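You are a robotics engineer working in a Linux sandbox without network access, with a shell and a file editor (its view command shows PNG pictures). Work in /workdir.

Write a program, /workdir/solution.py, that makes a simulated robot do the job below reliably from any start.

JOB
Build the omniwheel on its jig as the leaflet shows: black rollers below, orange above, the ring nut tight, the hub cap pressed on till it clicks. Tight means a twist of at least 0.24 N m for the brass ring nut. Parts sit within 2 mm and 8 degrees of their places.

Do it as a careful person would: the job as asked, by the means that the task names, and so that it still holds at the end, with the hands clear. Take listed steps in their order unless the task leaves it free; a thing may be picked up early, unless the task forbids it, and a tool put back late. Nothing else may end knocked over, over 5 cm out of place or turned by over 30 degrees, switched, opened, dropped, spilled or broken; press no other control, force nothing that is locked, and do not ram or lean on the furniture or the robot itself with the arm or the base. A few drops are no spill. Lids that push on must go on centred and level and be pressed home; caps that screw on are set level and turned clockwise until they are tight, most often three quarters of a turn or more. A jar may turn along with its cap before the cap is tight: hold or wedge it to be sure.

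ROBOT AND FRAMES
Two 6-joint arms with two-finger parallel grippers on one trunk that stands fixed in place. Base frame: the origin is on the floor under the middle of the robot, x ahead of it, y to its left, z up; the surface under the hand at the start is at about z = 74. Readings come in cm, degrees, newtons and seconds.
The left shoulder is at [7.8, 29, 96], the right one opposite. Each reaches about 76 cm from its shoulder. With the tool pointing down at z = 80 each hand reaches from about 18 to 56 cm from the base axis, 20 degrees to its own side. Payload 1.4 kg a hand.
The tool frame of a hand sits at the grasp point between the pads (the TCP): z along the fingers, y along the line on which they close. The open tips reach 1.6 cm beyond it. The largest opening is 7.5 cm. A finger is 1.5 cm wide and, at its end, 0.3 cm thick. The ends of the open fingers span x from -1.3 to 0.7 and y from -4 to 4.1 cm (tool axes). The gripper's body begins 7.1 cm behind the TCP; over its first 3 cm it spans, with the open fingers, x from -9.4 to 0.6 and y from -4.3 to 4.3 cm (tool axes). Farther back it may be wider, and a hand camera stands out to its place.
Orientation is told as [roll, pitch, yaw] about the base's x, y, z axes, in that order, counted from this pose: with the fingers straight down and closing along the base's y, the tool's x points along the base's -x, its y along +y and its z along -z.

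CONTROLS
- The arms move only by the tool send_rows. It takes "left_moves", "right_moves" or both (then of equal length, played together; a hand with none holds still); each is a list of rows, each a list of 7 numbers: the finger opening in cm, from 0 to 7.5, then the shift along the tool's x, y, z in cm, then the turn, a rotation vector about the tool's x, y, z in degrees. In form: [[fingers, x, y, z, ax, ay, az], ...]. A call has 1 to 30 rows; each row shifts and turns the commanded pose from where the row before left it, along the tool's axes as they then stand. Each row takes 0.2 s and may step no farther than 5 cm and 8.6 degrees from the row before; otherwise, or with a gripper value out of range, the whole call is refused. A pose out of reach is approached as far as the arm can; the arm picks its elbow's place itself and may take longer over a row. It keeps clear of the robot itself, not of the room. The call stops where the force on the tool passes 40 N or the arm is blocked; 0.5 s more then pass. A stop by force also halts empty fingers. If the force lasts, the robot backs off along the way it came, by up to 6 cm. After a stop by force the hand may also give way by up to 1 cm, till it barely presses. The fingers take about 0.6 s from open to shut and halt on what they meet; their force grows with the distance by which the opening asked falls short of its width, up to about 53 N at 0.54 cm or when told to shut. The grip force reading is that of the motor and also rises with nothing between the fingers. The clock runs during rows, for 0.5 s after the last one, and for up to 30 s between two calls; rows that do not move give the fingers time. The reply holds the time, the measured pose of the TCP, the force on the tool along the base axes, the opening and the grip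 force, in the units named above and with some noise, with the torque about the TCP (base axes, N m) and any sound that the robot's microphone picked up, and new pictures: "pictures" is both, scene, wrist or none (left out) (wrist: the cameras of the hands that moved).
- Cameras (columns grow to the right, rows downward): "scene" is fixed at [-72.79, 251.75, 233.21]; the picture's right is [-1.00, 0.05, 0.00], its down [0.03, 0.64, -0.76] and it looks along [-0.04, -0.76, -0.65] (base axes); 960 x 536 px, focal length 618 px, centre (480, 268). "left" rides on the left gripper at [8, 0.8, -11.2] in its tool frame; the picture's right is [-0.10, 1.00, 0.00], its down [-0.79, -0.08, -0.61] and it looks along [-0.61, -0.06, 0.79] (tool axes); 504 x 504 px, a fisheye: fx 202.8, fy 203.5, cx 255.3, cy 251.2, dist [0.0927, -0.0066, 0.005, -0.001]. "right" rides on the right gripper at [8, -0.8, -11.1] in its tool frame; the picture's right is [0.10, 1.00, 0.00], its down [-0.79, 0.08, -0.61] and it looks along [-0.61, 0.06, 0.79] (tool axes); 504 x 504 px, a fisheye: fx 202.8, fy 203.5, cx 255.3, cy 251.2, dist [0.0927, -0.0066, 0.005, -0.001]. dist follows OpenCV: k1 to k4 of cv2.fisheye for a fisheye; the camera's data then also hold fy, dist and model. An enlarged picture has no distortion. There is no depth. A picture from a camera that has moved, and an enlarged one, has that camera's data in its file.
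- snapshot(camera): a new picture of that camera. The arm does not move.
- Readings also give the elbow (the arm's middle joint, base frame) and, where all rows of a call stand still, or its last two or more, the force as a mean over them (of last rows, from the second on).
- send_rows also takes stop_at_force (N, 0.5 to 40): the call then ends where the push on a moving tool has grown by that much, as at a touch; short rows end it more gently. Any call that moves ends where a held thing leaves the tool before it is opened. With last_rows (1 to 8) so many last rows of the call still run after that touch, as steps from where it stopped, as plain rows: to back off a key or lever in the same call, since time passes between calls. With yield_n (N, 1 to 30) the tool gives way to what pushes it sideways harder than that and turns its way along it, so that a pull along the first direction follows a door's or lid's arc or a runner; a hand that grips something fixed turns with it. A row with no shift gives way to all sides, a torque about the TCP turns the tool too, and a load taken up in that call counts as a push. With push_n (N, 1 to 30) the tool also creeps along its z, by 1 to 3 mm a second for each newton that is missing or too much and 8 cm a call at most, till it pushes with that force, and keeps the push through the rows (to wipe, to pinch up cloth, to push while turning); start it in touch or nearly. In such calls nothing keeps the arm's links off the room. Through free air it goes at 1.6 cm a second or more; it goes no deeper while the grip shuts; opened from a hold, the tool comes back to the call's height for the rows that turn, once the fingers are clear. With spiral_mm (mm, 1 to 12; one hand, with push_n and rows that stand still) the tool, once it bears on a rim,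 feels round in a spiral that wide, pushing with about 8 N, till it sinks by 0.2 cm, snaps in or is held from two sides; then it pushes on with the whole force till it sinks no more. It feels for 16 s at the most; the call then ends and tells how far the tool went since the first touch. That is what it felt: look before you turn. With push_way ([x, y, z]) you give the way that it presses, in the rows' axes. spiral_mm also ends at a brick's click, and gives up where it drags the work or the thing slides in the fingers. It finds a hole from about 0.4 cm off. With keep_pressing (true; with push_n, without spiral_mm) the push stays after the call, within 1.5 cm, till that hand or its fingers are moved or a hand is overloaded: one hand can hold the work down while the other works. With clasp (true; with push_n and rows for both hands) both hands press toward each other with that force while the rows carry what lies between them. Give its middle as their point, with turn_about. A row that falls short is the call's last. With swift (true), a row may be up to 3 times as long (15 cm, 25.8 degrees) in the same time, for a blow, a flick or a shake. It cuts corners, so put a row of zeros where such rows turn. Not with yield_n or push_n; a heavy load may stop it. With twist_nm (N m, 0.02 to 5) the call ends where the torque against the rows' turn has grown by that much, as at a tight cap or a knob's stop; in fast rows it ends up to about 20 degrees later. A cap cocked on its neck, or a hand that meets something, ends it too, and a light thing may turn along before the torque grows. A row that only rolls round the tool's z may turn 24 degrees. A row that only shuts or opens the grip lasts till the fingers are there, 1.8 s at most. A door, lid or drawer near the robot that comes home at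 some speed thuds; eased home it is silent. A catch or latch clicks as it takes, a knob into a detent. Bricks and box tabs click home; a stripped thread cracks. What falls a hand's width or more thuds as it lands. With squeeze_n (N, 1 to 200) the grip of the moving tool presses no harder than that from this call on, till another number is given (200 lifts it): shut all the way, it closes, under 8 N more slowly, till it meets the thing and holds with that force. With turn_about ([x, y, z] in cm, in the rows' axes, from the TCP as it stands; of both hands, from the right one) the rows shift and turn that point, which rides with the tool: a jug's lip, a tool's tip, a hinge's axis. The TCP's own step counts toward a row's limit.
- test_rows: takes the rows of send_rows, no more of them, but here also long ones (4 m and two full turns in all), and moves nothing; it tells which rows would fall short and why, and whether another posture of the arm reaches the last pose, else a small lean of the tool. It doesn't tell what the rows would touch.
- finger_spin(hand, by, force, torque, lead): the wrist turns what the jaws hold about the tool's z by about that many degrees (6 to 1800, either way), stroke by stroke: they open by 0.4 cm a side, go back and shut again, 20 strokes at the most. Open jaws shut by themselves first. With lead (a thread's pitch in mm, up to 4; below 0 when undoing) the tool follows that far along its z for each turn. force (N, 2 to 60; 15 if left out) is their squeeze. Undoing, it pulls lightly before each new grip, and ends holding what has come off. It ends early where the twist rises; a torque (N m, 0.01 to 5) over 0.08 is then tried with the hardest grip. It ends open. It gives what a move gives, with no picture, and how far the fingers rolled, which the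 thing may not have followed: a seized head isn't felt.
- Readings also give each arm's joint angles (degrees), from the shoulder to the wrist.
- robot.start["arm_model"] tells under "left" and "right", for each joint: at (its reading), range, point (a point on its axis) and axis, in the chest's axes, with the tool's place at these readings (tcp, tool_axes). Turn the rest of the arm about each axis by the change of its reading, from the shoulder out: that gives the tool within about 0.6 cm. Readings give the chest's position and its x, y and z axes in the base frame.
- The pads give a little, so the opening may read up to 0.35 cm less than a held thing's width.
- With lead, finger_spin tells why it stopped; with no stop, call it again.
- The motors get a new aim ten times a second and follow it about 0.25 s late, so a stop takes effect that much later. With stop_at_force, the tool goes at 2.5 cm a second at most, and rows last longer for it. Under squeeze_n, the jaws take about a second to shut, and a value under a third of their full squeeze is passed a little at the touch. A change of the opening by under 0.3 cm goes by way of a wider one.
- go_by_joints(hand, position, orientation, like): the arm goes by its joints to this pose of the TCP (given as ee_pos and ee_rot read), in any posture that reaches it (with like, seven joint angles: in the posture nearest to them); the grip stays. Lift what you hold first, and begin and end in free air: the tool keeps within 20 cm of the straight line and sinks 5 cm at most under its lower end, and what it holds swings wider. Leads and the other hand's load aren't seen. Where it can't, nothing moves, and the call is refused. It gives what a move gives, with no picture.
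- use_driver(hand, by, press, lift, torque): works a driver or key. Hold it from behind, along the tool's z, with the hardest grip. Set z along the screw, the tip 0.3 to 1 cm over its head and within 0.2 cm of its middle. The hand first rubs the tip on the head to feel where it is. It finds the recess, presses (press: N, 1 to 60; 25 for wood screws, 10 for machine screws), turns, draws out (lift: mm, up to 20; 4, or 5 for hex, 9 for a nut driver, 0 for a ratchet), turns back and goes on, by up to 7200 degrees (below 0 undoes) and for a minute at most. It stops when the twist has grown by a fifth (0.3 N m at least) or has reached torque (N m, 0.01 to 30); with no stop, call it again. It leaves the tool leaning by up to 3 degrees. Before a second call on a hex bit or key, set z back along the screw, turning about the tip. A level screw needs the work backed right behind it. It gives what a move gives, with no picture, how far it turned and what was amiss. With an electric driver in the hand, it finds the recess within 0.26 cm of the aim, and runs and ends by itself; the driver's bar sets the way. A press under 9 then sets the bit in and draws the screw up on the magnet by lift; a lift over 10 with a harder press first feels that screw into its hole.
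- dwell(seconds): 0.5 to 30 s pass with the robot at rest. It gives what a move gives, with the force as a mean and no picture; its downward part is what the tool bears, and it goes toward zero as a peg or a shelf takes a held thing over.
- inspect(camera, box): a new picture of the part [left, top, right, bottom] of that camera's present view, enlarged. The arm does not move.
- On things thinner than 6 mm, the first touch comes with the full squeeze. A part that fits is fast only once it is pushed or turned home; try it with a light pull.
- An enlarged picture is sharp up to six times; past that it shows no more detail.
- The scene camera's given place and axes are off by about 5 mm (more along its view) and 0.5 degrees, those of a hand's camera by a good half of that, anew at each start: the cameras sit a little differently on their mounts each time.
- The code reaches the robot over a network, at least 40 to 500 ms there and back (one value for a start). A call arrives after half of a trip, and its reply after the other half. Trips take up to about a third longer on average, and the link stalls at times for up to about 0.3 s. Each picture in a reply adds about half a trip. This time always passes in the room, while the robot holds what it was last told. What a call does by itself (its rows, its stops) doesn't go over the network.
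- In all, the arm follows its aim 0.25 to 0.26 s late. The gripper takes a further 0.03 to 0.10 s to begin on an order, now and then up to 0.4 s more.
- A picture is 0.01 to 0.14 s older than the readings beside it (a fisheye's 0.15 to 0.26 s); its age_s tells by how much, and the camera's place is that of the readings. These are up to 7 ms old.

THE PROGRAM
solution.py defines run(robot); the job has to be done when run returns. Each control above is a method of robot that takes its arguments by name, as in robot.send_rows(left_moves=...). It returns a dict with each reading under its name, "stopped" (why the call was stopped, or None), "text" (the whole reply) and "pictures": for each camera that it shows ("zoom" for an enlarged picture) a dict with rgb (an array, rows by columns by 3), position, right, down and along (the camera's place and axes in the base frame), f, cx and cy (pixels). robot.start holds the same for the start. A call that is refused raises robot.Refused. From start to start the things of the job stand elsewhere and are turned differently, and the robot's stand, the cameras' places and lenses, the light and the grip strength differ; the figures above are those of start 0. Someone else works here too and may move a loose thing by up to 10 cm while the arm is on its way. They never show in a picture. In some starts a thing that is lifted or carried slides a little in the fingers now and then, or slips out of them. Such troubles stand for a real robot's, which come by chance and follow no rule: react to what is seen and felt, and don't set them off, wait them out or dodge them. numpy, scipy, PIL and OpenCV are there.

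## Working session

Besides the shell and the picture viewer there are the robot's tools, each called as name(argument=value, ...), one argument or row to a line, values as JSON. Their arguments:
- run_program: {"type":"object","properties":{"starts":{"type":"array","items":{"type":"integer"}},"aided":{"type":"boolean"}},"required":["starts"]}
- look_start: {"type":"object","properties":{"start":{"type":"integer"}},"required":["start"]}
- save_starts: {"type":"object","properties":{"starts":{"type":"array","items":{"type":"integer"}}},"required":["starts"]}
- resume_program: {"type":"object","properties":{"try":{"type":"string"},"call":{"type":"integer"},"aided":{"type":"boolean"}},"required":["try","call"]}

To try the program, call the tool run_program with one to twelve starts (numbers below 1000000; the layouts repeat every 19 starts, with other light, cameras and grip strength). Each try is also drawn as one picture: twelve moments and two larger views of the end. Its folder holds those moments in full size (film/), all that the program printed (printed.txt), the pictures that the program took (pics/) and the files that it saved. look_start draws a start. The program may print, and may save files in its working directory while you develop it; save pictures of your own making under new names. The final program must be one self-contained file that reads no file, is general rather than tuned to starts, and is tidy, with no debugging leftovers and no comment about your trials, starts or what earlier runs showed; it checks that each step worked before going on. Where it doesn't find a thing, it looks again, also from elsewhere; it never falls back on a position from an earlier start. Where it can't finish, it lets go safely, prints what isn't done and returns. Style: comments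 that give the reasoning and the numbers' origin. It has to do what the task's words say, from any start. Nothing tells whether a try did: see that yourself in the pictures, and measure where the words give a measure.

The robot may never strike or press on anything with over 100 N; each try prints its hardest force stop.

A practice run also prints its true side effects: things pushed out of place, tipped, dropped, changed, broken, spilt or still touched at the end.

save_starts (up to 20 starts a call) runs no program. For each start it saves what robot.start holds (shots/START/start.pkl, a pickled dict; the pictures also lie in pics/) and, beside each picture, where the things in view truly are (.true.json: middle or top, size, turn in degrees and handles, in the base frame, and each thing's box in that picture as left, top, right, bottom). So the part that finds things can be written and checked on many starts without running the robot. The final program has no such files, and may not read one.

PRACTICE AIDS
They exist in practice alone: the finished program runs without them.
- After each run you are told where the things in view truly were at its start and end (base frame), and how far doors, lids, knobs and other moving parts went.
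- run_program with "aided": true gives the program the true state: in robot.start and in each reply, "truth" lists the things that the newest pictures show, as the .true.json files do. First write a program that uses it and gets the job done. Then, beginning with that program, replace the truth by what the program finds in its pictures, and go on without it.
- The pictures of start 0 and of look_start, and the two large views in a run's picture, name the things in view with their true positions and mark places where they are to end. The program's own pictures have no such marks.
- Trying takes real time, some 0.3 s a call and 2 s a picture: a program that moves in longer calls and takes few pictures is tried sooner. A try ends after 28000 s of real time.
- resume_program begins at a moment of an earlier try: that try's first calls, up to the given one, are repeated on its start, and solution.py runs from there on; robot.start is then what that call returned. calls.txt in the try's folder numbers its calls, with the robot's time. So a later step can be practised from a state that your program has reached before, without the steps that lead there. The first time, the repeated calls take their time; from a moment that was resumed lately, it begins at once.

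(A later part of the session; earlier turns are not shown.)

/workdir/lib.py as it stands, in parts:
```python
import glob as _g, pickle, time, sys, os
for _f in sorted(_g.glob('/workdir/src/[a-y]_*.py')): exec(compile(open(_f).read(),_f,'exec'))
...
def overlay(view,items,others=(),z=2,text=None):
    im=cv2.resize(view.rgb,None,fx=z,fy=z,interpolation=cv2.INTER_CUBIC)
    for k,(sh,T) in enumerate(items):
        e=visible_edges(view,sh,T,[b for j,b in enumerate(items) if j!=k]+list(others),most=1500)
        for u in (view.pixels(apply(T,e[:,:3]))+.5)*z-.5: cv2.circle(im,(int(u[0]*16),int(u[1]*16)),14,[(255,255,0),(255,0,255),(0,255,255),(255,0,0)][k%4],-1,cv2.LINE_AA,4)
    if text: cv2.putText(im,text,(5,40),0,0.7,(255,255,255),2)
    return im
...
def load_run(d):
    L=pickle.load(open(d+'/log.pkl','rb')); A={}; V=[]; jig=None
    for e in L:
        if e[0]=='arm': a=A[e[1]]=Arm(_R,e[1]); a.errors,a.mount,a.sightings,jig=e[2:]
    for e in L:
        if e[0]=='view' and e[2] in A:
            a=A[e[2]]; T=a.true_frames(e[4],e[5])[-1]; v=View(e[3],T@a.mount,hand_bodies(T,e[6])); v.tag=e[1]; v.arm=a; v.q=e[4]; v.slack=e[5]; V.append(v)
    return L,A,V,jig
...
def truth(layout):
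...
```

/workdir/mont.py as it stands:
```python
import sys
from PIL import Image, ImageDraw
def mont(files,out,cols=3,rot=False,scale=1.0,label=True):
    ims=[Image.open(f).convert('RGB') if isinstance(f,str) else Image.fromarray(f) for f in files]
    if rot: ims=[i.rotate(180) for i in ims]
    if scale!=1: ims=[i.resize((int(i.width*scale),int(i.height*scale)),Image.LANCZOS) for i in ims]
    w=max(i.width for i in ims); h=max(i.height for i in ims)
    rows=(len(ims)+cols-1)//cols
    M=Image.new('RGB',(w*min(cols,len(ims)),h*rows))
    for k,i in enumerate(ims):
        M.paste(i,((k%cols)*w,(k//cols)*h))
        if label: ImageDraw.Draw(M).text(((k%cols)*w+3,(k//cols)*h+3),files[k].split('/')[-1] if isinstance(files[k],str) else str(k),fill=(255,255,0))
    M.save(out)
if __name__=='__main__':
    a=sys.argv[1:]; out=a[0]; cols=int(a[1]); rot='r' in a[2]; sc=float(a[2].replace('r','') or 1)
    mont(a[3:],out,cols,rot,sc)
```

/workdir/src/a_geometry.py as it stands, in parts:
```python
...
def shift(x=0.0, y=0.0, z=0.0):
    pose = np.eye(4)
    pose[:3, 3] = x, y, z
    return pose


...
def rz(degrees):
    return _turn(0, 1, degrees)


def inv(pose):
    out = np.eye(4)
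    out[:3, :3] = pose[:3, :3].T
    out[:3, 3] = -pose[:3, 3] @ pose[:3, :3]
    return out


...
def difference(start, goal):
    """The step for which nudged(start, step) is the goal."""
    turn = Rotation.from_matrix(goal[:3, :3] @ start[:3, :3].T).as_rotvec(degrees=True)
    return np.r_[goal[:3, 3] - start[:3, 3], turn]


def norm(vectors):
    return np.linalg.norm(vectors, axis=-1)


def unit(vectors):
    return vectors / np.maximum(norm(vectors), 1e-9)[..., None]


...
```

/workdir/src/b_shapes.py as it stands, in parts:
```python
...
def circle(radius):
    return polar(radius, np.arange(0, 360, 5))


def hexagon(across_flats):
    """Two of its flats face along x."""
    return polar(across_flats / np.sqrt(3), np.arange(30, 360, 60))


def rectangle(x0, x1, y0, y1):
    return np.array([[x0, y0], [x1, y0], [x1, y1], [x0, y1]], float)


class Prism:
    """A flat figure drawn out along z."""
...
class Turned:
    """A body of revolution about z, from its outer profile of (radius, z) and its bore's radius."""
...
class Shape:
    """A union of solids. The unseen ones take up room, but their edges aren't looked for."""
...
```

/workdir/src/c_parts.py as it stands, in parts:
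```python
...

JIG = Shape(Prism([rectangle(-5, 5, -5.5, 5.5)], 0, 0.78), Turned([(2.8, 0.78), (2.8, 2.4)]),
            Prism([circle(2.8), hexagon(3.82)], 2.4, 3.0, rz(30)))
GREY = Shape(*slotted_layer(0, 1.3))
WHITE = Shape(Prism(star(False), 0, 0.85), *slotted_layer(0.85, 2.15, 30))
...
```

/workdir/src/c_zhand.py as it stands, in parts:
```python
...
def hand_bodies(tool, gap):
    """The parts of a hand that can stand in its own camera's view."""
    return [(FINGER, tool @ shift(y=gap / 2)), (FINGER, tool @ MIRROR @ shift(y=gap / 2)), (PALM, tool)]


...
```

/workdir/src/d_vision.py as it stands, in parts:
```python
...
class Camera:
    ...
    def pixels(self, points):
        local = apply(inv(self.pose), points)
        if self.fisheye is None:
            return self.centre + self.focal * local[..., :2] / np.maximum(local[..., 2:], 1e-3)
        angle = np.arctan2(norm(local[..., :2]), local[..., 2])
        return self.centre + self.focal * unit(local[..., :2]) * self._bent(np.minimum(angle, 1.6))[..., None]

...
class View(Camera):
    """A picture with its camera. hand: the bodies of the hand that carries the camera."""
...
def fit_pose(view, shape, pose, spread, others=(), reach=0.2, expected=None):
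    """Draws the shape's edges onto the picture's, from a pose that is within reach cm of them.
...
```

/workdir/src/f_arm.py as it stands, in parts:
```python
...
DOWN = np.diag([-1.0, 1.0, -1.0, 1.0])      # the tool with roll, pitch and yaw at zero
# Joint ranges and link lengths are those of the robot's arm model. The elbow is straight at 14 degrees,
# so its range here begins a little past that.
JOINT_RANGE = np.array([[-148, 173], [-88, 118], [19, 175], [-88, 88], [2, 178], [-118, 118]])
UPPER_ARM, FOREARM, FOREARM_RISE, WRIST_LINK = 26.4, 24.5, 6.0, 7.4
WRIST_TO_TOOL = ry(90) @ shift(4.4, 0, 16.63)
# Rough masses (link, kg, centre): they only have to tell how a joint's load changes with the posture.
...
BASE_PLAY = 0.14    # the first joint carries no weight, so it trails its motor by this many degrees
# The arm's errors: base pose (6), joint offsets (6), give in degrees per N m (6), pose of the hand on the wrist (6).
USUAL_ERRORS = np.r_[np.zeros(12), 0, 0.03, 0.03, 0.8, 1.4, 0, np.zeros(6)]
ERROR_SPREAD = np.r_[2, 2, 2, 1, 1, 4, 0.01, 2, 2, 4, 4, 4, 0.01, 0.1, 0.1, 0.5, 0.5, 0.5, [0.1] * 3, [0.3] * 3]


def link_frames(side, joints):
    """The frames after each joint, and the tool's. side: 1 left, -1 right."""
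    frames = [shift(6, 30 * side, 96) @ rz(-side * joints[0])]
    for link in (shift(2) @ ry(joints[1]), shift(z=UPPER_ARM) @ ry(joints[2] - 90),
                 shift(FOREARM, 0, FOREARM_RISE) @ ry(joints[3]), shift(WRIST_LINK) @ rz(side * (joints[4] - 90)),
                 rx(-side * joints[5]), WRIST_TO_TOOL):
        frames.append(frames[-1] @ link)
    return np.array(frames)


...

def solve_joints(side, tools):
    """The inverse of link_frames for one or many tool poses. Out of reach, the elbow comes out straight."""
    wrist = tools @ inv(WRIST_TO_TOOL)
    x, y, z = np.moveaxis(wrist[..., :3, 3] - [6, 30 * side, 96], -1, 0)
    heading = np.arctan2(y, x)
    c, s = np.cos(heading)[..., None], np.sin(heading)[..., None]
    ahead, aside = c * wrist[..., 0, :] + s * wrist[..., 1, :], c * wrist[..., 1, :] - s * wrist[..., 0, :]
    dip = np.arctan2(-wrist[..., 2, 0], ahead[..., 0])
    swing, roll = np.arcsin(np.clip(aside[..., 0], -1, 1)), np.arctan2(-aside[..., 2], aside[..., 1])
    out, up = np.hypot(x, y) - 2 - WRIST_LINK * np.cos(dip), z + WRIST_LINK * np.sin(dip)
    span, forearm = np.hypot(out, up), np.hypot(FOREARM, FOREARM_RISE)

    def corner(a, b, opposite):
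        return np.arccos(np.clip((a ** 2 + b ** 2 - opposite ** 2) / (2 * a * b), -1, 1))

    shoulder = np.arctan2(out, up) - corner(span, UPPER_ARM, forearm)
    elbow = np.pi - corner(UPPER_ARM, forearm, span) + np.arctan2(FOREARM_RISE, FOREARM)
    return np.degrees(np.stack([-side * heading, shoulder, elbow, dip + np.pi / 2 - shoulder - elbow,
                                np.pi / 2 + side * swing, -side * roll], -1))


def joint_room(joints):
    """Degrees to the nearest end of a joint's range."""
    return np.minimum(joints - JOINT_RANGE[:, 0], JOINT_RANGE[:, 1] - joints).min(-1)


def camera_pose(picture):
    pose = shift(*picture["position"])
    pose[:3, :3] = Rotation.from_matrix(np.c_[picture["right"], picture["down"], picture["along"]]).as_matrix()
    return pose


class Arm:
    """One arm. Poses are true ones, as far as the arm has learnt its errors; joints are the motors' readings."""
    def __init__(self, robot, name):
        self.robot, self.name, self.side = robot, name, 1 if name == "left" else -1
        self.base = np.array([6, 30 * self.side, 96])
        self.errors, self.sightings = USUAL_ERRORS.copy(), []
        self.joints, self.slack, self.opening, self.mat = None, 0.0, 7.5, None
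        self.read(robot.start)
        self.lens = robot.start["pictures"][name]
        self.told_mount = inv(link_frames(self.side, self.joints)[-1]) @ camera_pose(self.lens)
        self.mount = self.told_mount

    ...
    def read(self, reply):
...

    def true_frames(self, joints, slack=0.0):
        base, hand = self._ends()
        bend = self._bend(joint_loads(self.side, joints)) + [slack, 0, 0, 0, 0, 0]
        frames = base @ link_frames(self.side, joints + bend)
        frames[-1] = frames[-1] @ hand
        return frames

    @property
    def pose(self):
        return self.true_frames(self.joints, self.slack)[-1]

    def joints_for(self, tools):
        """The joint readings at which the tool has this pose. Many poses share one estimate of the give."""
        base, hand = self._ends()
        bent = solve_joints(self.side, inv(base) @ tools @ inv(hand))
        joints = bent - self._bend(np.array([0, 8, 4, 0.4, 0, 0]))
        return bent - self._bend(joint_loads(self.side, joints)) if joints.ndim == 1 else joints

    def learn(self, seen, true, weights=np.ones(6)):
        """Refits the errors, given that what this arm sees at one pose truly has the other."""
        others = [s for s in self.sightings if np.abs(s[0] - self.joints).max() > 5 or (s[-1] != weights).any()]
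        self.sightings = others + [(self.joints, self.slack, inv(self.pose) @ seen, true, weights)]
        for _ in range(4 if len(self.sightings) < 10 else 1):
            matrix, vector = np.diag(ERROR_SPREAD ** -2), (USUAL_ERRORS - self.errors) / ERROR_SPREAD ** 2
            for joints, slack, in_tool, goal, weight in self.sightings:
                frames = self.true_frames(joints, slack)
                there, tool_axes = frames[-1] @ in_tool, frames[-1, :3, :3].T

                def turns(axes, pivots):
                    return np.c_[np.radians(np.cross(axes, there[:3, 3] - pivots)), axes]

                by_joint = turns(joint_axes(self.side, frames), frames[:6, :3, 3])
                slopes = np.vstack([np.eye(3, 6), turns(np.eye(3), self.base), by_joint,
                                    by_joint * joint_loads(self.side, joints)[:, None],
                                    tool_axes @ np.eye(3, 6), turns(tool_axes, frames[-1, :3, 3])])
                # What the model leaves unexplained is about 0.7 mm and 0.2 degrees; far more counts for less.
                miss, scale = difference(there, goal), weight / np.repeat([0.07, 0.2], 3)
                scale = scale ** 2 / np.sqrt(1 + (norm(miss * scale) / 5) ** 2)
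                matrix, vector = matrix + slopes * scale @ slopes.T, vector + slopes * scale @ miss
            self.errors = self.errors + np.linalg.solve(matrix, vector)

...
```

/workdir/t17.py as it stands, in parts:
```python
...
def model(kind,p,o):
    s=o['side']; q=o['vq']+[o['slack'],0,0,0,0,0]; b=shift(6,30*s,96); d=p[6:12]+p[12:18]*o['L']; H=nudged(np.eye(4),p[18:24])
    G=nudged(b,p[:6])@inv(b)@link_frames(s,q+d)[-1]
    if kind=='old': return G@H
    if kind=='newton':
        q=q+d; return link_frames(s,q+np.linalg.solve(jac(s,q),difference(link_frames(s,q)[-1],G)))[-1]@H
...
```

```bash
cd /workdir && cat > t19.py <<'EOF'
from lib import *
for s in (0,30):
    out=[e for e in pickle.load(open('runs/016_start%d/log.pkl'%s,'rb')) if e[0]=='out'][0][1]
    m=np.array([o[0] for o in out]); c=np.array([o[1] for o in out]); r=np.array([o[2] for o in out]); e=r-c; e-=e[:70].mean(0)
    P=np.array([difference(link_frames(1,a)[-1],link_frames(1,a+b)[-1]) for a,b in zip(c,e)]); P[:,:3]=P[:,:3]@rz(-30)[:3,:3]
    for k in range(4): print(s,'mode',k,'mean',e[m==k].mean(0),'sd',e[m==k].std(0),'cart sd',P[m==k].std(0))
    for j in range(6):
        best=[]
        for f in np.arange(0,.8,.02):
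            x=c[0,j]; X=[]
            for v in c[:70,j]: x=np.clip(x,v-f,v+f); X.append(x)
            best.append(((r[:70,j]-X).std(),f))
        print('  joint',j,np.array(min(best)))
    if s==0:
        for k in range(1,45): print((c[k]-c[k-1])[:4],(r[k]-r[k-1])[:4],e[k,:4])
EOF
python t19.py
```

```text
0 mode 0 mean [-0. -0.  0. -0.  0.  0.] sd [0.14 0.31 0.33 0.33 0.2  0.17] cart sd [0.1  0.13 0.27 0.29 0.3  0.21]
0 mode 1 mean [-0.05  0.18 -0.33  0.17  0.   -0.09] sd [0.09 0.14 0.27 0.19 0.1  0.09] cart sd [0.06 0.07 0.08 0.1  0.07 0.07]
0 mode 2 mean [-0.03  0.28 -0.47  0.29  0.   -0.04] sd [0.07 0.1  0.23 0.22 0.1  0.11] cart sd [0.05 0.06 0.1  0.12 0.08 0.09]
0 mode 3 mean [-0.04  0.27 -0.45  0.19 -0.02 -0.  ] sd [0.13 0.23 0.26 0.24 0.19 0.19] cart sd [0.11 0.1  0.21 0.23 0.28 0.18]
  joint 0 [0.1  0.12]
  joint 1 [0.18 0.3 ]
  joint 2 [0.3 0.1]
  joint 3 [0.28 0.18]
  joint 4 [0.13 0.18]
  joint 5 [0.14 0.12]
[ 0.58 -0.48 -0.77 -0.33] [ 0.25 -0.08 -0.09 -1.03] [-0.09 -0.05  0.88 -0.3 ]
[-0.39 -0.23 -0.14 -0.06] [-0.26  0.   -0.98  0.17] [ 0.04  0.18  0.04 -0.06]
[-0.01  0.11 -0.05  0.04] [ 0.   -0.   -0.02  0.02] [ 0.05  0.07  0.07 -0.08]
[-0.28 -0.15  0.09 -0.27] [-0.17 -0.06  0.03 -0.17] [0.15 0.16 0.01 0.02]
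[ 0.85  0.29  0.64 -0.77] [ 0.71 -0.01  0.51 -0.8 ] [-0.   -0.14 -0.12 -0.01]
[-0.39  0.44  0.41  0.3 ] [-0.32  0.32  0.31  0.27] [ 0.07 -0.26 -0.22 -0.03]
[0.22 0.28 0.27 0.23] [ 0.17  0.01  0.52 -0.14] [ 0.03 -0.53  0.04 -0.4 ]
[ 0.37 -0.85  0.2   0.36] [ 0.26 -0.01  0.32  0.19] [-0.08  0.31  0.16 -0.57]
[-1.11 -0.71 -1.87  2.8 ] [-0.83 -0.49 -1.78  2.97] [ 0.19  0.53  0.25 -0.4 ]
[ 2.43  2.03  1.11 -3.53] [ 2.24  1.13  0.68 -2.81] [-0.   -0.37 -0.18  0.32]
[ 0.48 -0.47  1.09 -0.67] [ 0.35 -0.07  1.39 -1.03] [-0.12  0.04  0.12 -0.04]
[ 2.62  0.1  -1.12 -0.16] [ 2.58 -0.12 -0.88 -0.21] [-0.16 -0.18  0.36 -0.09]
[ 0.07  0.27  0.78 -0.28] [ 0.1   0.17 -0.12  0.14] [-0.13 -0.28 -0.53  0.34]
[-0.08 -0.07  0.01  0.11] [-0.04 -0.06  0.21 -0.15] [-0.1  -0.27 -0.33  0.08]
[-2.79 -2.33  0.63  1.94] [-2.38 -1.79  1.28  1.41] [ 0.31  0.27  0.31 -0.45]
[-0.91 -0.38  0.29 -1.28] [-1.03 -0.37  0.09 -0.72] [0.19 0.28 0.11 0.12]
[-0.01  0.01  0.01  0.28] [ 0.03 -0.07  0.25 -0.18] [ 0.24  0.2   0.35 -0.34]
[0.42 0.77 0.37 0.63] [0.18 0.08 0.21 0.71] [-0.   -0.48  0.19 -0.26]
[-0.03 -0.06 -0.13  0.03] [-0.02 -0.04  0.11 -0.07] [-0.   -0.47  0.43 -0.37]
[0.01 0.03 0.09 0.01] [-0.    0.09 -0.17  0.18] [-0.01 -0.41  0.17 -0.2 ]
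[ 0.29 -0.7   0.31  0.14] [ 0.15 -0.11  0.06  0.35] [-0.15  0.17 -0.07  0.01]
[ 0.16 -0.37 -3.21  0.03] [ 0.15 -0.43 -3.17  0.21] [-0.15  0.11 -0.04  0.19]
[-0.04  0.02 -0.06 -0.03] [ 0.    0.02  0.01 -0.03] [-0.1   0.12  0.03  0.18]
[-0.1  -0.31 -0.69  0.19] [-0.02 -0.38 -0.18 -0.04] [-0.03  0.05  0.54 -0.04]
[-0.04  0.16  0.01  0.02] [ 0.    0.06 -0.12 -0.04] [ 0.01 -0.05  0.41 -0.1 ]
[0.51 0.13 0.65 0.29] [0.33 0.06 0.15 0.3 ] [-0.17 -0.12 -0.09 -0.09]
[-0.26  0.18 -0.28 -0.02] [ 0.01 -0.02  0.14 -0.12] [ 0.09 -0.32  0.32 -0.18]
[-0.66 -0.46  0.96 -0.59] [-0.6   0.    0.65 -0.55] [ 0.15  0.14  0.01 -0.14]
[-0.05 -0.14 -0.1   0.1 ] [ 0.01  0.01 -0.05  0.05] [ 0.21  0.29  0.06 -0.19]
[-0.87 -0.24 -0.26  0.43] [-0.84 -0.1  -0.37  0.67] [ 0.24  0.42 -0.05  0.05]
[-2.53  1.42  1.3  -0.58] [-2.56  0.84  1.31 -0.55] [ 0.21 -0.16 -0.04  0.09]
[ 0.93  0.13  1.35 -0.38] [ 0.63  0.09  1.18 -0.36] [-0.09 -0.2  -0.21  0.11]
[ 0.39  0.03 -0.46 -0.41] [ 0.38  0.02  0.06 -0.38] [-0.09 -0.21  0.31  0.14]
[-0.91  1.1  -0.99  2.38] [-0.84  0.87 -0.53  1.46] [-0.02 -0.45  0.76 -0.78]
[-0.1  -0.32 -0.23 -0.45] [-0.09  0.15 -0.81  0.26] [-0.01  0.02  0.18 -0.08]
[-0.31 -0.54 -0.3  -0.92] [-0.22 -0.   -0.31 -0.69] [0.08 0.56 0.17 0.16]
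[-0.26  1.33 -0.74  2.83] [-0.18  0.37 -0.69  2.43] [ 0.16 -0.41  0.22 -0.25]
[-0.08 -0.79  0.16 -0.12] [-0.15 -0.07 -0.03  0.09] [ 0.09  0.32  0.03 -0.03]
[ 1.52  1.25 -0.92  0.02] [ 1.34  0.34 -0.58  0.04] [-0.09 -0.59  0.37 -0.02]
[-0.24 -0.73 -0.12 -0.09] [-0.13  0.   -0.42  0.02] [0.02 0.14 0.07 0.1 ]
[-0.03 -0.45 -0.2   0.78] [-0.08 -0.37 -0.1   0.17] [-0.02  0.21  0.18 -0.52]
[-0.13 -0.01  0.03 -0.14] [-0.07  0.02 -0.06  0.14] [ 0.04  0.24  0.08 -0.23]
[ 0.82 -0.6  -0.07 -1.1 ] [ 0.65 -0.5  -0.04 -0.96] [-0.13  0.34  0.11 -0.09]
[-1.48 -0.91  1.37 -1.9 ] [-1.27 -0.83  0.92 -1.6 ] [ 0.08  0.42 -0.34  0.21]
30 mode 0 mean [ 0.  0.  0. -0. -0. -0.] sd [0.13 0.32 0.27 0.23 0.21 0.21] cart sd [0.09 0.12 0.27 0.29 0.3  0.23]
30 mode 1 mean [-0.04  0.18 -0.35  0.25 -0.01 -0.04] sd [0.09 0.16 0.34 0.25 0.09 0.12] cart sd [0.07 0.07 0.09 0.11 0.09 0.09]
30 mode 2 mean [ 0.02  0.24 -0.33  0.25  0.04  0.  ] sd [0.08 0.12 0.27 0.22 0.1  0.09] cart sd [0.06 0.06 0.13 0.11 0.13 0.1 ]
30 mode 3 mean [ 0.01  0.18 -0.32  0.19 -0.    0.01] sd [0.15 0.3  0.28 0.2  0.23 0.21] cart sd [0.09 0.11 0.25 0.26 0.31 0.2 ]
  joint 0 [0.09 0.1 ]
  joint 1 [0.18 0.32]
  joint 2 [0.26 0.06]
  joint 3 [0.22 0.04]
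  joint 4 [0.15 0.18]
  joint 5 [0.13 0.22]
```

```bash
cd /workdir && python - <<'EOF'
import re
s=open('src/f_arm.py').read()
a=s.index('# The arm\'s errors: base pose'); b=s.index('def link_frames')
s=s[:a]+'''# The arm's errors: base pose (6), joint offsets (6), give in degrees per N m (6), pose of the hand on the wrist (6).
# The usual values and their spread come from pictures of a fixed object taken in many postures.
USUAL_ERRORS = np.r_[0, 0, 0.35, 0, -0.95, 0,  0, 0.95, 0, 0, 0, 0,
                     0, 0.03, 0, 0.55, 1.1, 0,  0.05, 0, 0.05, -0.13, -0.38, 0]
ERROR_SPREAD = np.r_[3, 3, 0.25, 0.25, 0.25, 4,  0.01, 0.45, 0.35, 0.3, 3, 3,
                     0.01, 0.03, 0.05, 0.2, 0.3, 0.15,  0.06, 0.03, 0.06, 0.1, 0.1, 0.05]
# Each degree of offset in the wrist's pitch comes with this shift of the whole arm, which takes most of it back.
TRIM = np.array([0.365, 0, -0.12])
PITCH_ERROR = 4 * np.r_[TRIM, np.eye(21)[6]]
ERROR_PRIOR = np.linalg.inv(np.diag(ERROR_SPREAD ** 2) + np.outer(PITCH_ERROR, PITCH_ERROR))


'''+s[b:]
s=s.replace('''# Joint ranges and link lengths are those of the robot's arm model. The elbow is straight at 14 degrees,
# so its range here begins a little past that.
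JOINT_RANGE = np.array([[-148, 173], [-88, 118], [19, 175], [-88, 88], [2, 178], [-118, 118]])
UPPER_ARM, FOREARM, FOREARM_RISE, WRIST_LINK = 26.4, 24.5, 6.0, 7.4
''','''# Joint ranges and link lengths are those of the robot's arm model. The elbow's range begins where it is straight.
JOINT_RANGE = np.array([[-148, 173], [-88, 118], [13.8, 175], [-88, 88], [2, 178], [-118, 118]])
UPPER_ARM, FOREARM, FOREARM_RISE, WRIST_LINK = 26.4, 24.5, 6.0, 7.4
FULL_SPAN = UPPER_ARM + np.hypot(FOREARM, FOREARM_RISE)
''')
s=s.replace('''def solve_joints(side, tools):
    """The inverse of link_frames for one or many tool poses. Out of reach, the elbow comes out straight."""''','''def least_slack(trim):
    """The elbow takes up the arm's trim r. With the span u short of full, that costs r^2 / 4u of reach,
    so stretching any further than this gains nothing."""
    return 0.6 * norm(trim) + 0.1


def solve_joints(side, tools, trim=None):
    """The inverse of link_frames for one or many tool poses. Out of reach, the arm comes out stretched."""''')
s=s.replace('''    span, forearm = np.hypot(out, up), np.hypot(FOREARM, FOREARM_RISE)
''','''    span, forearm = np.hypot(out, up), np.hypot(FOREARM, FOREARM_RISE)
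    if trim is not None:
        slack, along = FULL_SPAN - span, (out * np.cos(heading) * trim[0] + up * trim[2]) / span
        span = FULL_SPAN - np.maximum((slack + np.sqrt(np.maximum(slack ** 2 - along ** 2, 0))) / 2, least_slack(trim))
''')
a=s.index('def joint_room'); b=s.index('def camera_pose'); s=s[:a]+s[b:]
s=s.replace('self.slack','self.play').replace('joints, slack=0.0','joints, play=0.0').replace('[slack, 0, 0','[play, 0, 0').replace('for joints, slack, in_tool','for joints, play, in_tool').replace('self.true_frames(joints, slack)','self.true_frames(joints, play)')
s=s.replace('''    def true_frames(self''','''    @property
    def trim(self):
        return USUAL_ERRORS[:3] + TRIM * self.errors[9]

    def _stretch(self, frames):
        """The direction from shoulder to wrist, the trim along it, and how far the span is short of full."""
        span = frames[3, :3, 3] - frames[1, :3, 3]
        return unit(span), self.trim @ unit(span), max(FULL_SPAN - norm(span), 0.8 * least_slack(self.trim))

    def true_frames(self''')
s=s.replace('''        frames[-1] = frames[-1] @ hand
''','''        direction, along, slack = self._stretch(frames)
        frames[3:, :3, 3] -= direction * along ** 2 / (4 * slack)
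        frames[-1] = frames[-1] @ hand
''')
s=s.replace('inv(base) @ tools @ inv(hand))','inv(base) @ tools @ inv(hand), self.trim)').replace('np.array([0, 8, 4, 0.4, 0, 0])','np.array([0, 10, 5.5, 0.8, 0, 0])')
s=s.replace('''    def learn(self''','''    def room(self, joints):
        """Degrees from each joint to the nearer end of its range."""
        low = JOINT_RANGE[:, 0] + np.eye(6)[2] * (2 * np.degrees(np.arccos(1 - least_slack(self.trim) / FULL_SPAN)) + 1)
        return np.minimum(joints - low, JOINT_RANGE[:, 1] - joints)

    def learn(self''')
s=s.replace('np.diag(ERROR_SPREAD ** -2), (USUAL_ERRORS - self.errors) / ERROR_SPREAD ** 2','ERROR_PRIOR, ERROR_PRIOR @ (USUAL_ERRORS - self.errors)')
open('src/f_arm.py','w').write(s)
EOF
cat > t20.py <<'EOF'
from lib import *
for s in (30,0,23):
    out,_=pickle.load(open('runs/012_start%d/fits.pkl'%s,'rb')); J=shift(47,{0:10,30:10,23:0}[s]+1,74)@rz(2)
    for name in ('left','right'):
        D=[o for o in out if o['arm']==name and o['support']>.6]
        for pick in ([0],[0,3,16],[0,3,16,9,20],range(19)):
            a=Arm(_R,name)
            def see(o): a.joints=o['vq']; a.play=o['slack']; return a.pose@o['mount']@inv(o['cam_in_jig'])
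            for k in pick: a.learn(see(D[k]),J)
            r=np.array([difference(J,see(o)) for o in D]); print(s,name,len(pick),1.48*np.median(np.abs(r),0),np.abs(r).max(0)[:3],a.errors[9].round(1))
EOF
python t20.py
```

```text
Traceback (most recent call last):
  File "/workdir/t20.py", line 7, in <module>
    a=Arm(_R,name)
          ^^
NameError: name '_R' is not defined. Did you mean: '_'?
```

```bash
cd /workdir && sed -i 's/_R\b/R0/g; s/import glob as _g/import glob, glob as _g/' lib.py t20.py && python t20.py
```

```text
30 left 1 [0.31 0.21 0.4  1.12 0.37 0.18] [0.59 0.59 0.48] -2.5
30 left 3 [0.14 0.2  0.39 0.58 0.27 0.08] [0.54 0.84 0.52] -2.2
30 left 5 [0.14 0.13 0.2  0.43 0.33 0.1 ] [0.49 0.91 0.35] -2.0
30 left 19 [0.13 0.06 0.19 0.35 0.36 0.09] [0.19 0.15 0.48] -2.2
30 right 1 [0.36 0.2  0.28 0.16 0.82 0.16] [0.87 0.53 0.53] -8.3
30 right 3 [0.08 0.15 0.05 0.24 0.13 0.12] [0.68 0.59 0.4 ] -6.9
30 right 5 [0.08 0.12 0.04 0.15 0.1  0.1 ] [0.59 0.56 0.42] -7.0
30 right 19 [0.07 0.09 0.1  0.14 0.1  0.14] [0.56 0.54 0.45] -7.3
0 left 1 [0.3  0.16 0.44 1.08 0.31 0.18] [0.87 0.92 0.61] -1.2
0 left 3 [0.11 0.37 0.41 0.73 0.39 0.14] [0.42 0.83 0.79] -0.5
0 left 5 [0.15 0.18 0.28 0.32 0.22 0.16] [0.24 0.57 0.42] -0.7
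0 left 19 [0.08 0.12 0.18 0.24 0.23 0.1 ] [0.18 0.22 0.57] -0.2
0 right 1 [0.07 0.11 0.14 0.27 0.2  0.09] [0.56 0.6  0.5 ] 4.4
0 right 3 [0.09 0.09 0.15 0.16 0.08 0.09] [0.62 0.61 0.65] 5.0
0 right 5 [0.08 0.1  0.09 0.09 0.1  0.08] [0.58 0.55 0.52] 4.9
0 right 19 [0.08 0.07 0.09 0.2  0.1  0.1 ] [0.63 0.63 0.53] 4.5
23 left 1 [0.15 0.05 0.11 0.18 0.23 0.07] [0.23 0.2  0.18] 1.9
23 left 3 [0.06 0.04 0.1  0.16 0.19 0.08] [0.33 0.13 0.2 ] 2.0
23 left 5 [0.06 0.04 0.08 0.1  0.22 0.07] [0.32 0.15 0.18] 2.0
23 left 19 [0.05 0.05 0.07 0.12 0.15 0.07] [0.15 0.14 0.18] 1.7
23 right 1 [0.12 0.12 0.11 0.17 0.22 0.12] [0.42 0.35 0.26] 3.5
23 right 3 [0.11 0.11 0.1  0.2  0.18 0.07] [0.48 0.34 0.23] 3.3
23 right 5 [0.11 0.11 0.07 0.17 0.19 0.07] [0.48 0.32 0.23] 3.4
23 right 19 [0.11 0.1  0.08 0.2  0.16 0.05] [0.5  0.35 0.22] 3.3
```

```bash
cd /workdir && cat > t21.py <<'EOF'
from lib import *
s=30; d='runs/012_start%d'%s
out,_=pickle.load(open(d+'/fits.pkl','rb')); J=shift(48,10,74)
L=pickle.load(open(d+'/log.pkl','rb')); P={(e[2],e[1]):e for e in L if e[0]=='view'}
D=[o for o in out if o['arm']=='left']; a=Arm(R0,'left')
def see(o): a.joints=o['vq']; a.play=o['slack']; return a.pose@o['mount']@inv(o['cam_in_jig'])
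for o in D[:19]: a.learn(see(o),J)
ims=[]
for k in (0,12,15,19):
    o=D[k]; T=see(o); e=P[('left',o['tag'])]; v=View(e[3],a.pose@o['mount'],hand_bodies(a.pose,7.5)); print(difference(J,T))
    im=overlay(v,[(JIG,T)],z=3); c=((v.pixels(J[:3,3]+[0,0,1]))*3).astype(int); ims.append(cv2.getRectSubPix(im,(900,700),(float(c[0]),float(c[1]))))
mont(ims,'my/o.png',2)
EOF
cat mont.py; python t21.py
```

```text
import sys
from PIL import Image, ImageDraw
def mont(files,out,cols=3,rot=False,scale=1.0,label=True):
    ims=[Image.open(f).convert('RGB') if isinstance(f,str) else Image.fromarray(f) for f in files]
    if rot: ims=[i.rotate(180) for i in ims]
    if scale!=1: ims=[i.resize((int(i.width*scale),int(i.height*scale)),Image.LANCZOS) for i in ims]
    w=max(i.width for i in ims); h=max(i.height for i in ims)
    rows=(len(ims)+cols-1)//cols
    M=Image.new('RGB',(w*min(cols,len(ims)),h*rows))
    for k,i in enumerate(ims):
        M.paste(i,((k%cols)*w,(k//cols)*h))
        if label: ImageDraw.Draw(M).text(((k%cols)*w+3,(k//cols)*h+3),files[k].split('/')[-1] if isinstance(files[k],str) else str(k),fill=(255,255,0))
    M.save(out)
if __name__=='__main__':
    a=sys.argv[1:]; out=a[0]; cols=int(a[1]); rot='r' in a[2]; sc=float(a[2].replace('r','') or 1)
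    mont(a[3:],out,cols,rot,sc)
[ 0.03  0.09 -0.06  0.71 -0.06  0.08]
[-0.09 -0.04  0.19 -0.86  0.38 -0.38]
[-0.01 -0.06 -0.32 -0.49 -0.63  0.05]
[-0.09  0.07  0.12  0.25  0.7  -0.06]
```

View /workdir/my/o.png

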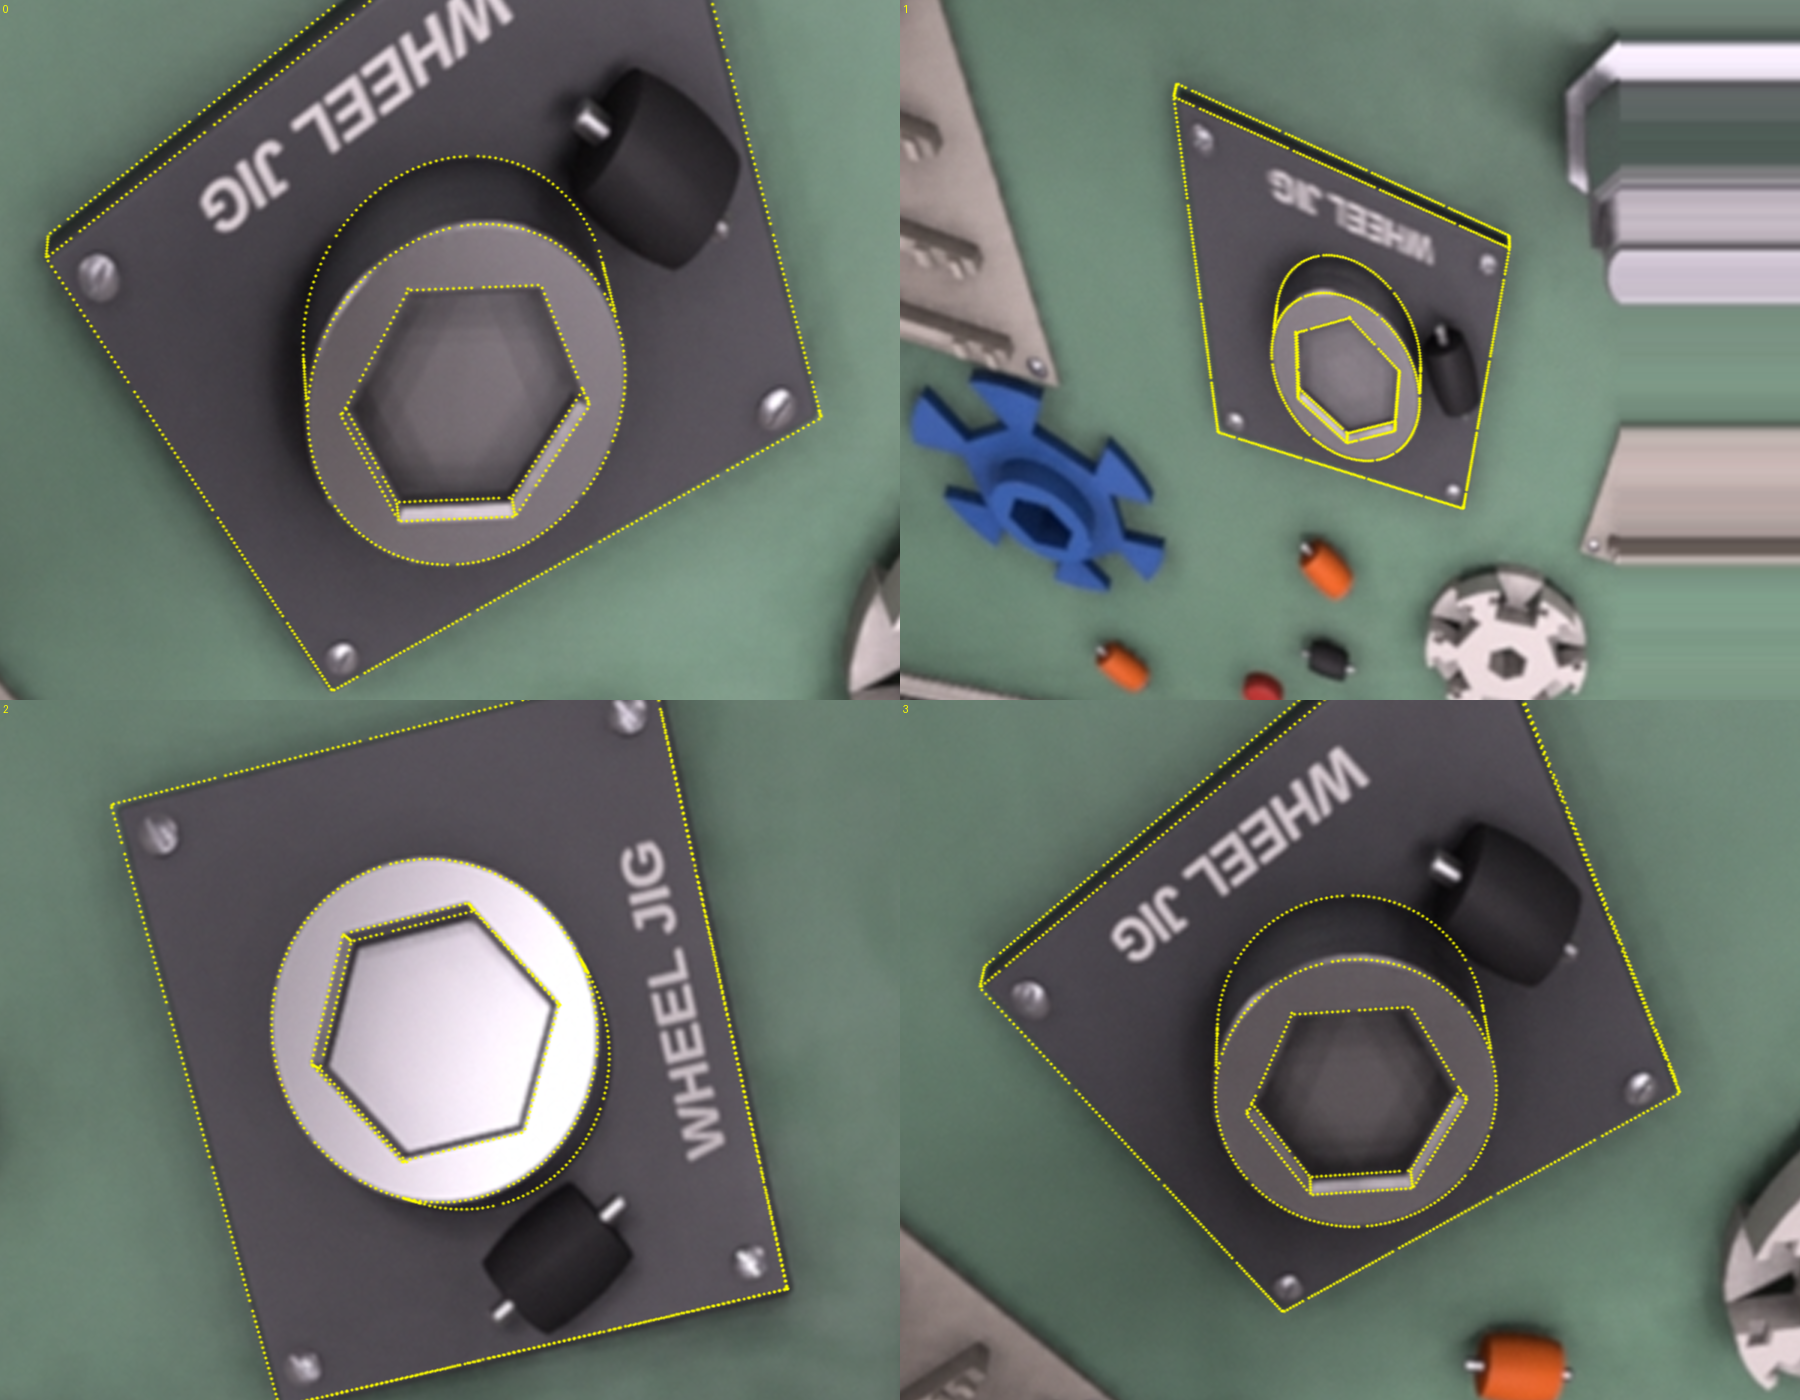

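```bash
cd /workdir && cat dims.py; cat > t22.py <<'EOF'
from lib import *
from scipy.optimize import least_squares
def mk(p):
    S=Shape(Prism([rectangle(-p[0],p[0],-5.5,5.5)],0,p[1]),Turned([(p[2],p[1]),(p[2],2.4)]),Prism([circle(p[2]),hexagon(p[4])],2.4,p[3],rz(30)))
    S.edges=S.edges[(norm(S.edges[:,:2])>2.5)|(S.edges[:,2]>p[3]-.01)]; return S
V=[]
for s in (30,23):
    d='runs/012_start%d'%s; out,_=pickle.load(open(d+'/fits.pkl','rb')); L=pickle.load(open(d+'/log.pkl','rb')); P={(e[2],e[1]):e for e in L if e[0]=='view'}
    for o in out:
        if o['support']>.6 and o['tag'][:2] not in('e4','e3','e2','e5','e7'):
            T=o['cam_in_jig']; o['v']=View(P[(o['arm'],o['tag'])][3],T,hand_bodies(T@inv(o['mount']),7.5)); o['s']=s; V.append(o)
def test(p):
    S=mk(p); R=[];sup=[]
    for s in (30,23):
      for name in ('left','right'):
        D=[o for o in V if o['s']==s and o['arm']==name]; a=Arm(R0,name); J=shift(48,10*(s==30),74)
        for o in D: f=fit_pose(o['v'],S,np.eye(4),[5,5,5,20,20,20],reach=.15); o['f']=f.pose; sup.append(f.support)
        def see(o): a.joints=o['vq']; a.play=o['slack']; return a.pose@o['mount']@inv(o['cam_in_jig'])@o['f']
        for o in D: a.learn(see(o),J)
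        R.append(1.48*np.median(np.abs([difference(J,see(o)) for o in D]),0))
    print(p,np.mean(R,0).round(3).tolist(),R[0],round(np.mean(sup),3),a.errors[[4,7,21,22]],flush=True)
for p in eval(sys.argv[1]): test(p)
EOF
python t22.py "[[5,.78,2.8,3,3.82],[5,.8,2.8,3,3.8],[5,.8,2.8,3.05,3.8]]" & python t22.py "[[5,.8,2.8,2.95,3.8],[5,.8,2.8,3,3.85],[5,.8,2.78,3,3.82]]"; wait
```

```text
from lib import *
from scipy.spatial import cKDTree
def fitdims(build,par,views,poses,free,windows=(5,4,3,2,1.5,1,1),spread=[.5,.5,.5,3,3,5],others=None):
    par=dict(par); poses=list(poses); exp=list(poses); n=len(free)
    for w in windows:
        sh=build(**par); D=0.02
        alt=[build(**dict(par,**{k:par[k]+D})) for k in free]
        data=[]
        for i,(v,T) in enumerate(zip(views,poses)):
            e=visible_edges(v,sh,T,others[i] if others else (),most=2500); px,nr=projected(v,e,T); off,st=edge_candidates(v,px,nr,3*w)
            J=[((v.pixels(apply(nudged(T,s),e[:,:3]))-px)*nr).sum(1)/.01 for s in .01*np.eye(6)]
            for a in alt:
                ae=a.edges_from(apply(inv(T),v.pose[:3,3])); d,ix=cKDTree(ae*[1,1,1,.3,.3,.3]).query(e*[1,1,1,.3,.3,.3])
                p2,n2=projected(v,ae[ix],T); j=((p2-px)*unit(nr+n2)).sum(1)/D; j[d>.09]=0; J.append(j)
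            data.append((np.stack(J,1),off,st))
        N=len(views); x=np.zeros(6*N+n)
        for it in range(6):
            H=np.diag(np.r_[np.tile(np.array(spread,float)**-2,N),np.full(n,100.)]); b=np.zeros(6*N+n); sup=[]
            for i,(J,off,st) in enumerate(data):
                ix=np.r_[6*i:6*i+6,6*N:6*N+n]
                ne=st*np.exp(-.5*((off-(J@x[ix])[:,None])/w)**2); W=ne/(ne.sum(1,keepdims=True)+.2)/w**2
                H[np.ix_(ix,ix)]+=J.T@(J*W.sum(1,keepdims=True)); b[ix]+=J.T@(W*off).sum(1); sup.append(ne.max(1).mean())
            x=np.linalg.solve(H,b)
        poses=[nudged(T,x[6*i:6*i+6]) for i,T in enumerate(poses)]
        for k,d in zip(free,x[6*N:]): par[k]+=d
    print({k:round(float(v),3) for k,v in par.items()},'sup',np.array(sup))
    return par,poses,build(**par)
def init(c,sh,ys,P=None,reach=3):
    v=View(c,campose(c)); P=c['P'] if P is None else P
    Q=slide_search(v,sh,[shift(P[0],P[1],74)@rz(y) for y in ys],reach)
    return v,max([fit_pose(v,sh,p,[1,1,.3,2,2,10],reach=.25) for p in Q],key=lambda f:f.support).pose
[5, 0.8, 2.8, 2.95, 3.8] [0.065, 0.058, 0.074, 0.255, 0.184, 0.093] [0.08 0.07 0.11 0.4  0.34 0.12] 0.781 [-1.11  1.01 -0.17 -0.41]
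[5, 0.78, 2.8, 3, 3.82] [0.075, 0.068, 0.077, 0.186, 0.204, 0.091] [0.08 0.07 0.14 0.39 0.41 0.09] 0.793 [-0.93  1.1  -0.16 -0.41]
[5, 0.8, 2.8, 3, 3.85] [0.075, 0.066, 0.079, 0.213, 0.196, 0.098] [0.08 0.07 0.13 0.38 0.39 0.12] 0.782 [-0.98  1.09 -0.17 -0.42]
[5, 0.8, 2.8, 3, 3.8] [0.071, 0.068, 0.086, 0.197, 0.191, 0.083] [0.06 0.07 0.14 0.39 0.34 0.09] 0.791 [-0.97  1.11 -0.16 -0.41]
[5, 0.8, 2.78, 3, 3.82] [0.072, 0.067, 0.079, 0.198, 0.198, 0.08] [0.06 0.07 0.14 0.42 0.31 0.09] 0.777 [-0.99  1.05 -0.16 -0.4 ]
[5, 0.8, 2.8, 3.05, 3.8] [0.083, 0.075, 0.087, 0.21, 0.213, 0.095] [0.08 0.08 0.17 0.36 0.29 0.11] 0.787 [-0.83  1.2  -0.15 -0.41]
```

```bash
cd /workdir && python - <<'EOF'
s=open('src/c_parts.py').read()
a=s.index('JIG = Shape'); b=s.index('GREY = Shape')
s=s[:a]+'''JIG = Shape(Prism([rectangle(-5, 5, -5.5, 5.5)], 0, 0.8), Turned([(2.8, 0.8), (2.8, 2.4)]),
            Prism([circle(2.8), hexagon(3.8)], 2.4, 3.0, rz(30)))
JIG.edges = JIG.edges[(norm(JIG.edges[:, :2]) > 2.5) | (JIG.edges[:, 2] > 2.99)]    # of the socket, only the rim is crisp
'''+s[b:]
open('src/c_parts.py','w').write(s)
EOF
ls runs | tr '\n' ' '; ls runs/004*/pics | tr '\n' ' '; cat > t23.py <<'EOF'
from lib import *
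ims=[]
for d in sorted(glob.glob('runs/00[89]_*')):
    try: L,A,V,jig=load_run(d)
    except Exception as e: continue
    lay=int(d.split('start')[1])%19; hub=[c for n,c,y in truth(lay) if 'hub' in n]
    W=[v for v in V if v.fisheye is not None]
    if not hub or not W: continue
    W=sorted(W,key=lambda v:norm(v.pose[:3,3]-hub[0]))[:3]
    for v in W: ims.append(cv2.resize(cv2.getRectSubPix(v.rgb,(90,90),tuple(map(float,v.pixels(hub[0])))),None,fx=2.4,fy=2.4,interpolation=cv2.INTER_CUBIC))
mont(ims,'my/o.png',8)
EOF
python t23.py
```

```text
002_start0 003_start0 004_start0 005_start9 006_start0 007_start19 007_start20 007_start21 007_start22 007_start23 007_start24 007_start25 007_start26 007_start27 007_start28 008_start29 009_start30 009_start31 009_start32 009_start33 009_start34 009_start35 009_start36 009_start37 009_start41 010_start30 011_start30 012_start0 012_start23 012_start30 013_start30 014_start0 015_start0 016_start0 016_start30 000_left.json 000_left.png 000_right.json 000_right.png 000_scene.json 000_scene.png 004_left.json 004_left.png 005_zoom.json 005_zoom.png 010_left.json 010_left.png 011_zoom.json 011_zoom.png 016_left.json 016_left.png 017_zoom.json 017_zoom.png 022_left.json 022_left.png 023_zoom.json 023_zoom.png 027_left.json 027_left.png 028_zoom.json 028_zoom.png 034_left.json 034_left.png 035_zoom.json 035_zoom.png 041_right.json 041_right.png 042_zoom.json 042_zoom.png 047_right.json 047_right.png 048_zoom.json 048_zoom.png 053_right.json 053_right.png 054_zoom.json 054_zoom.png 059_right.json 059_right.png 060_zoom.json 060_zoom.png 
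```

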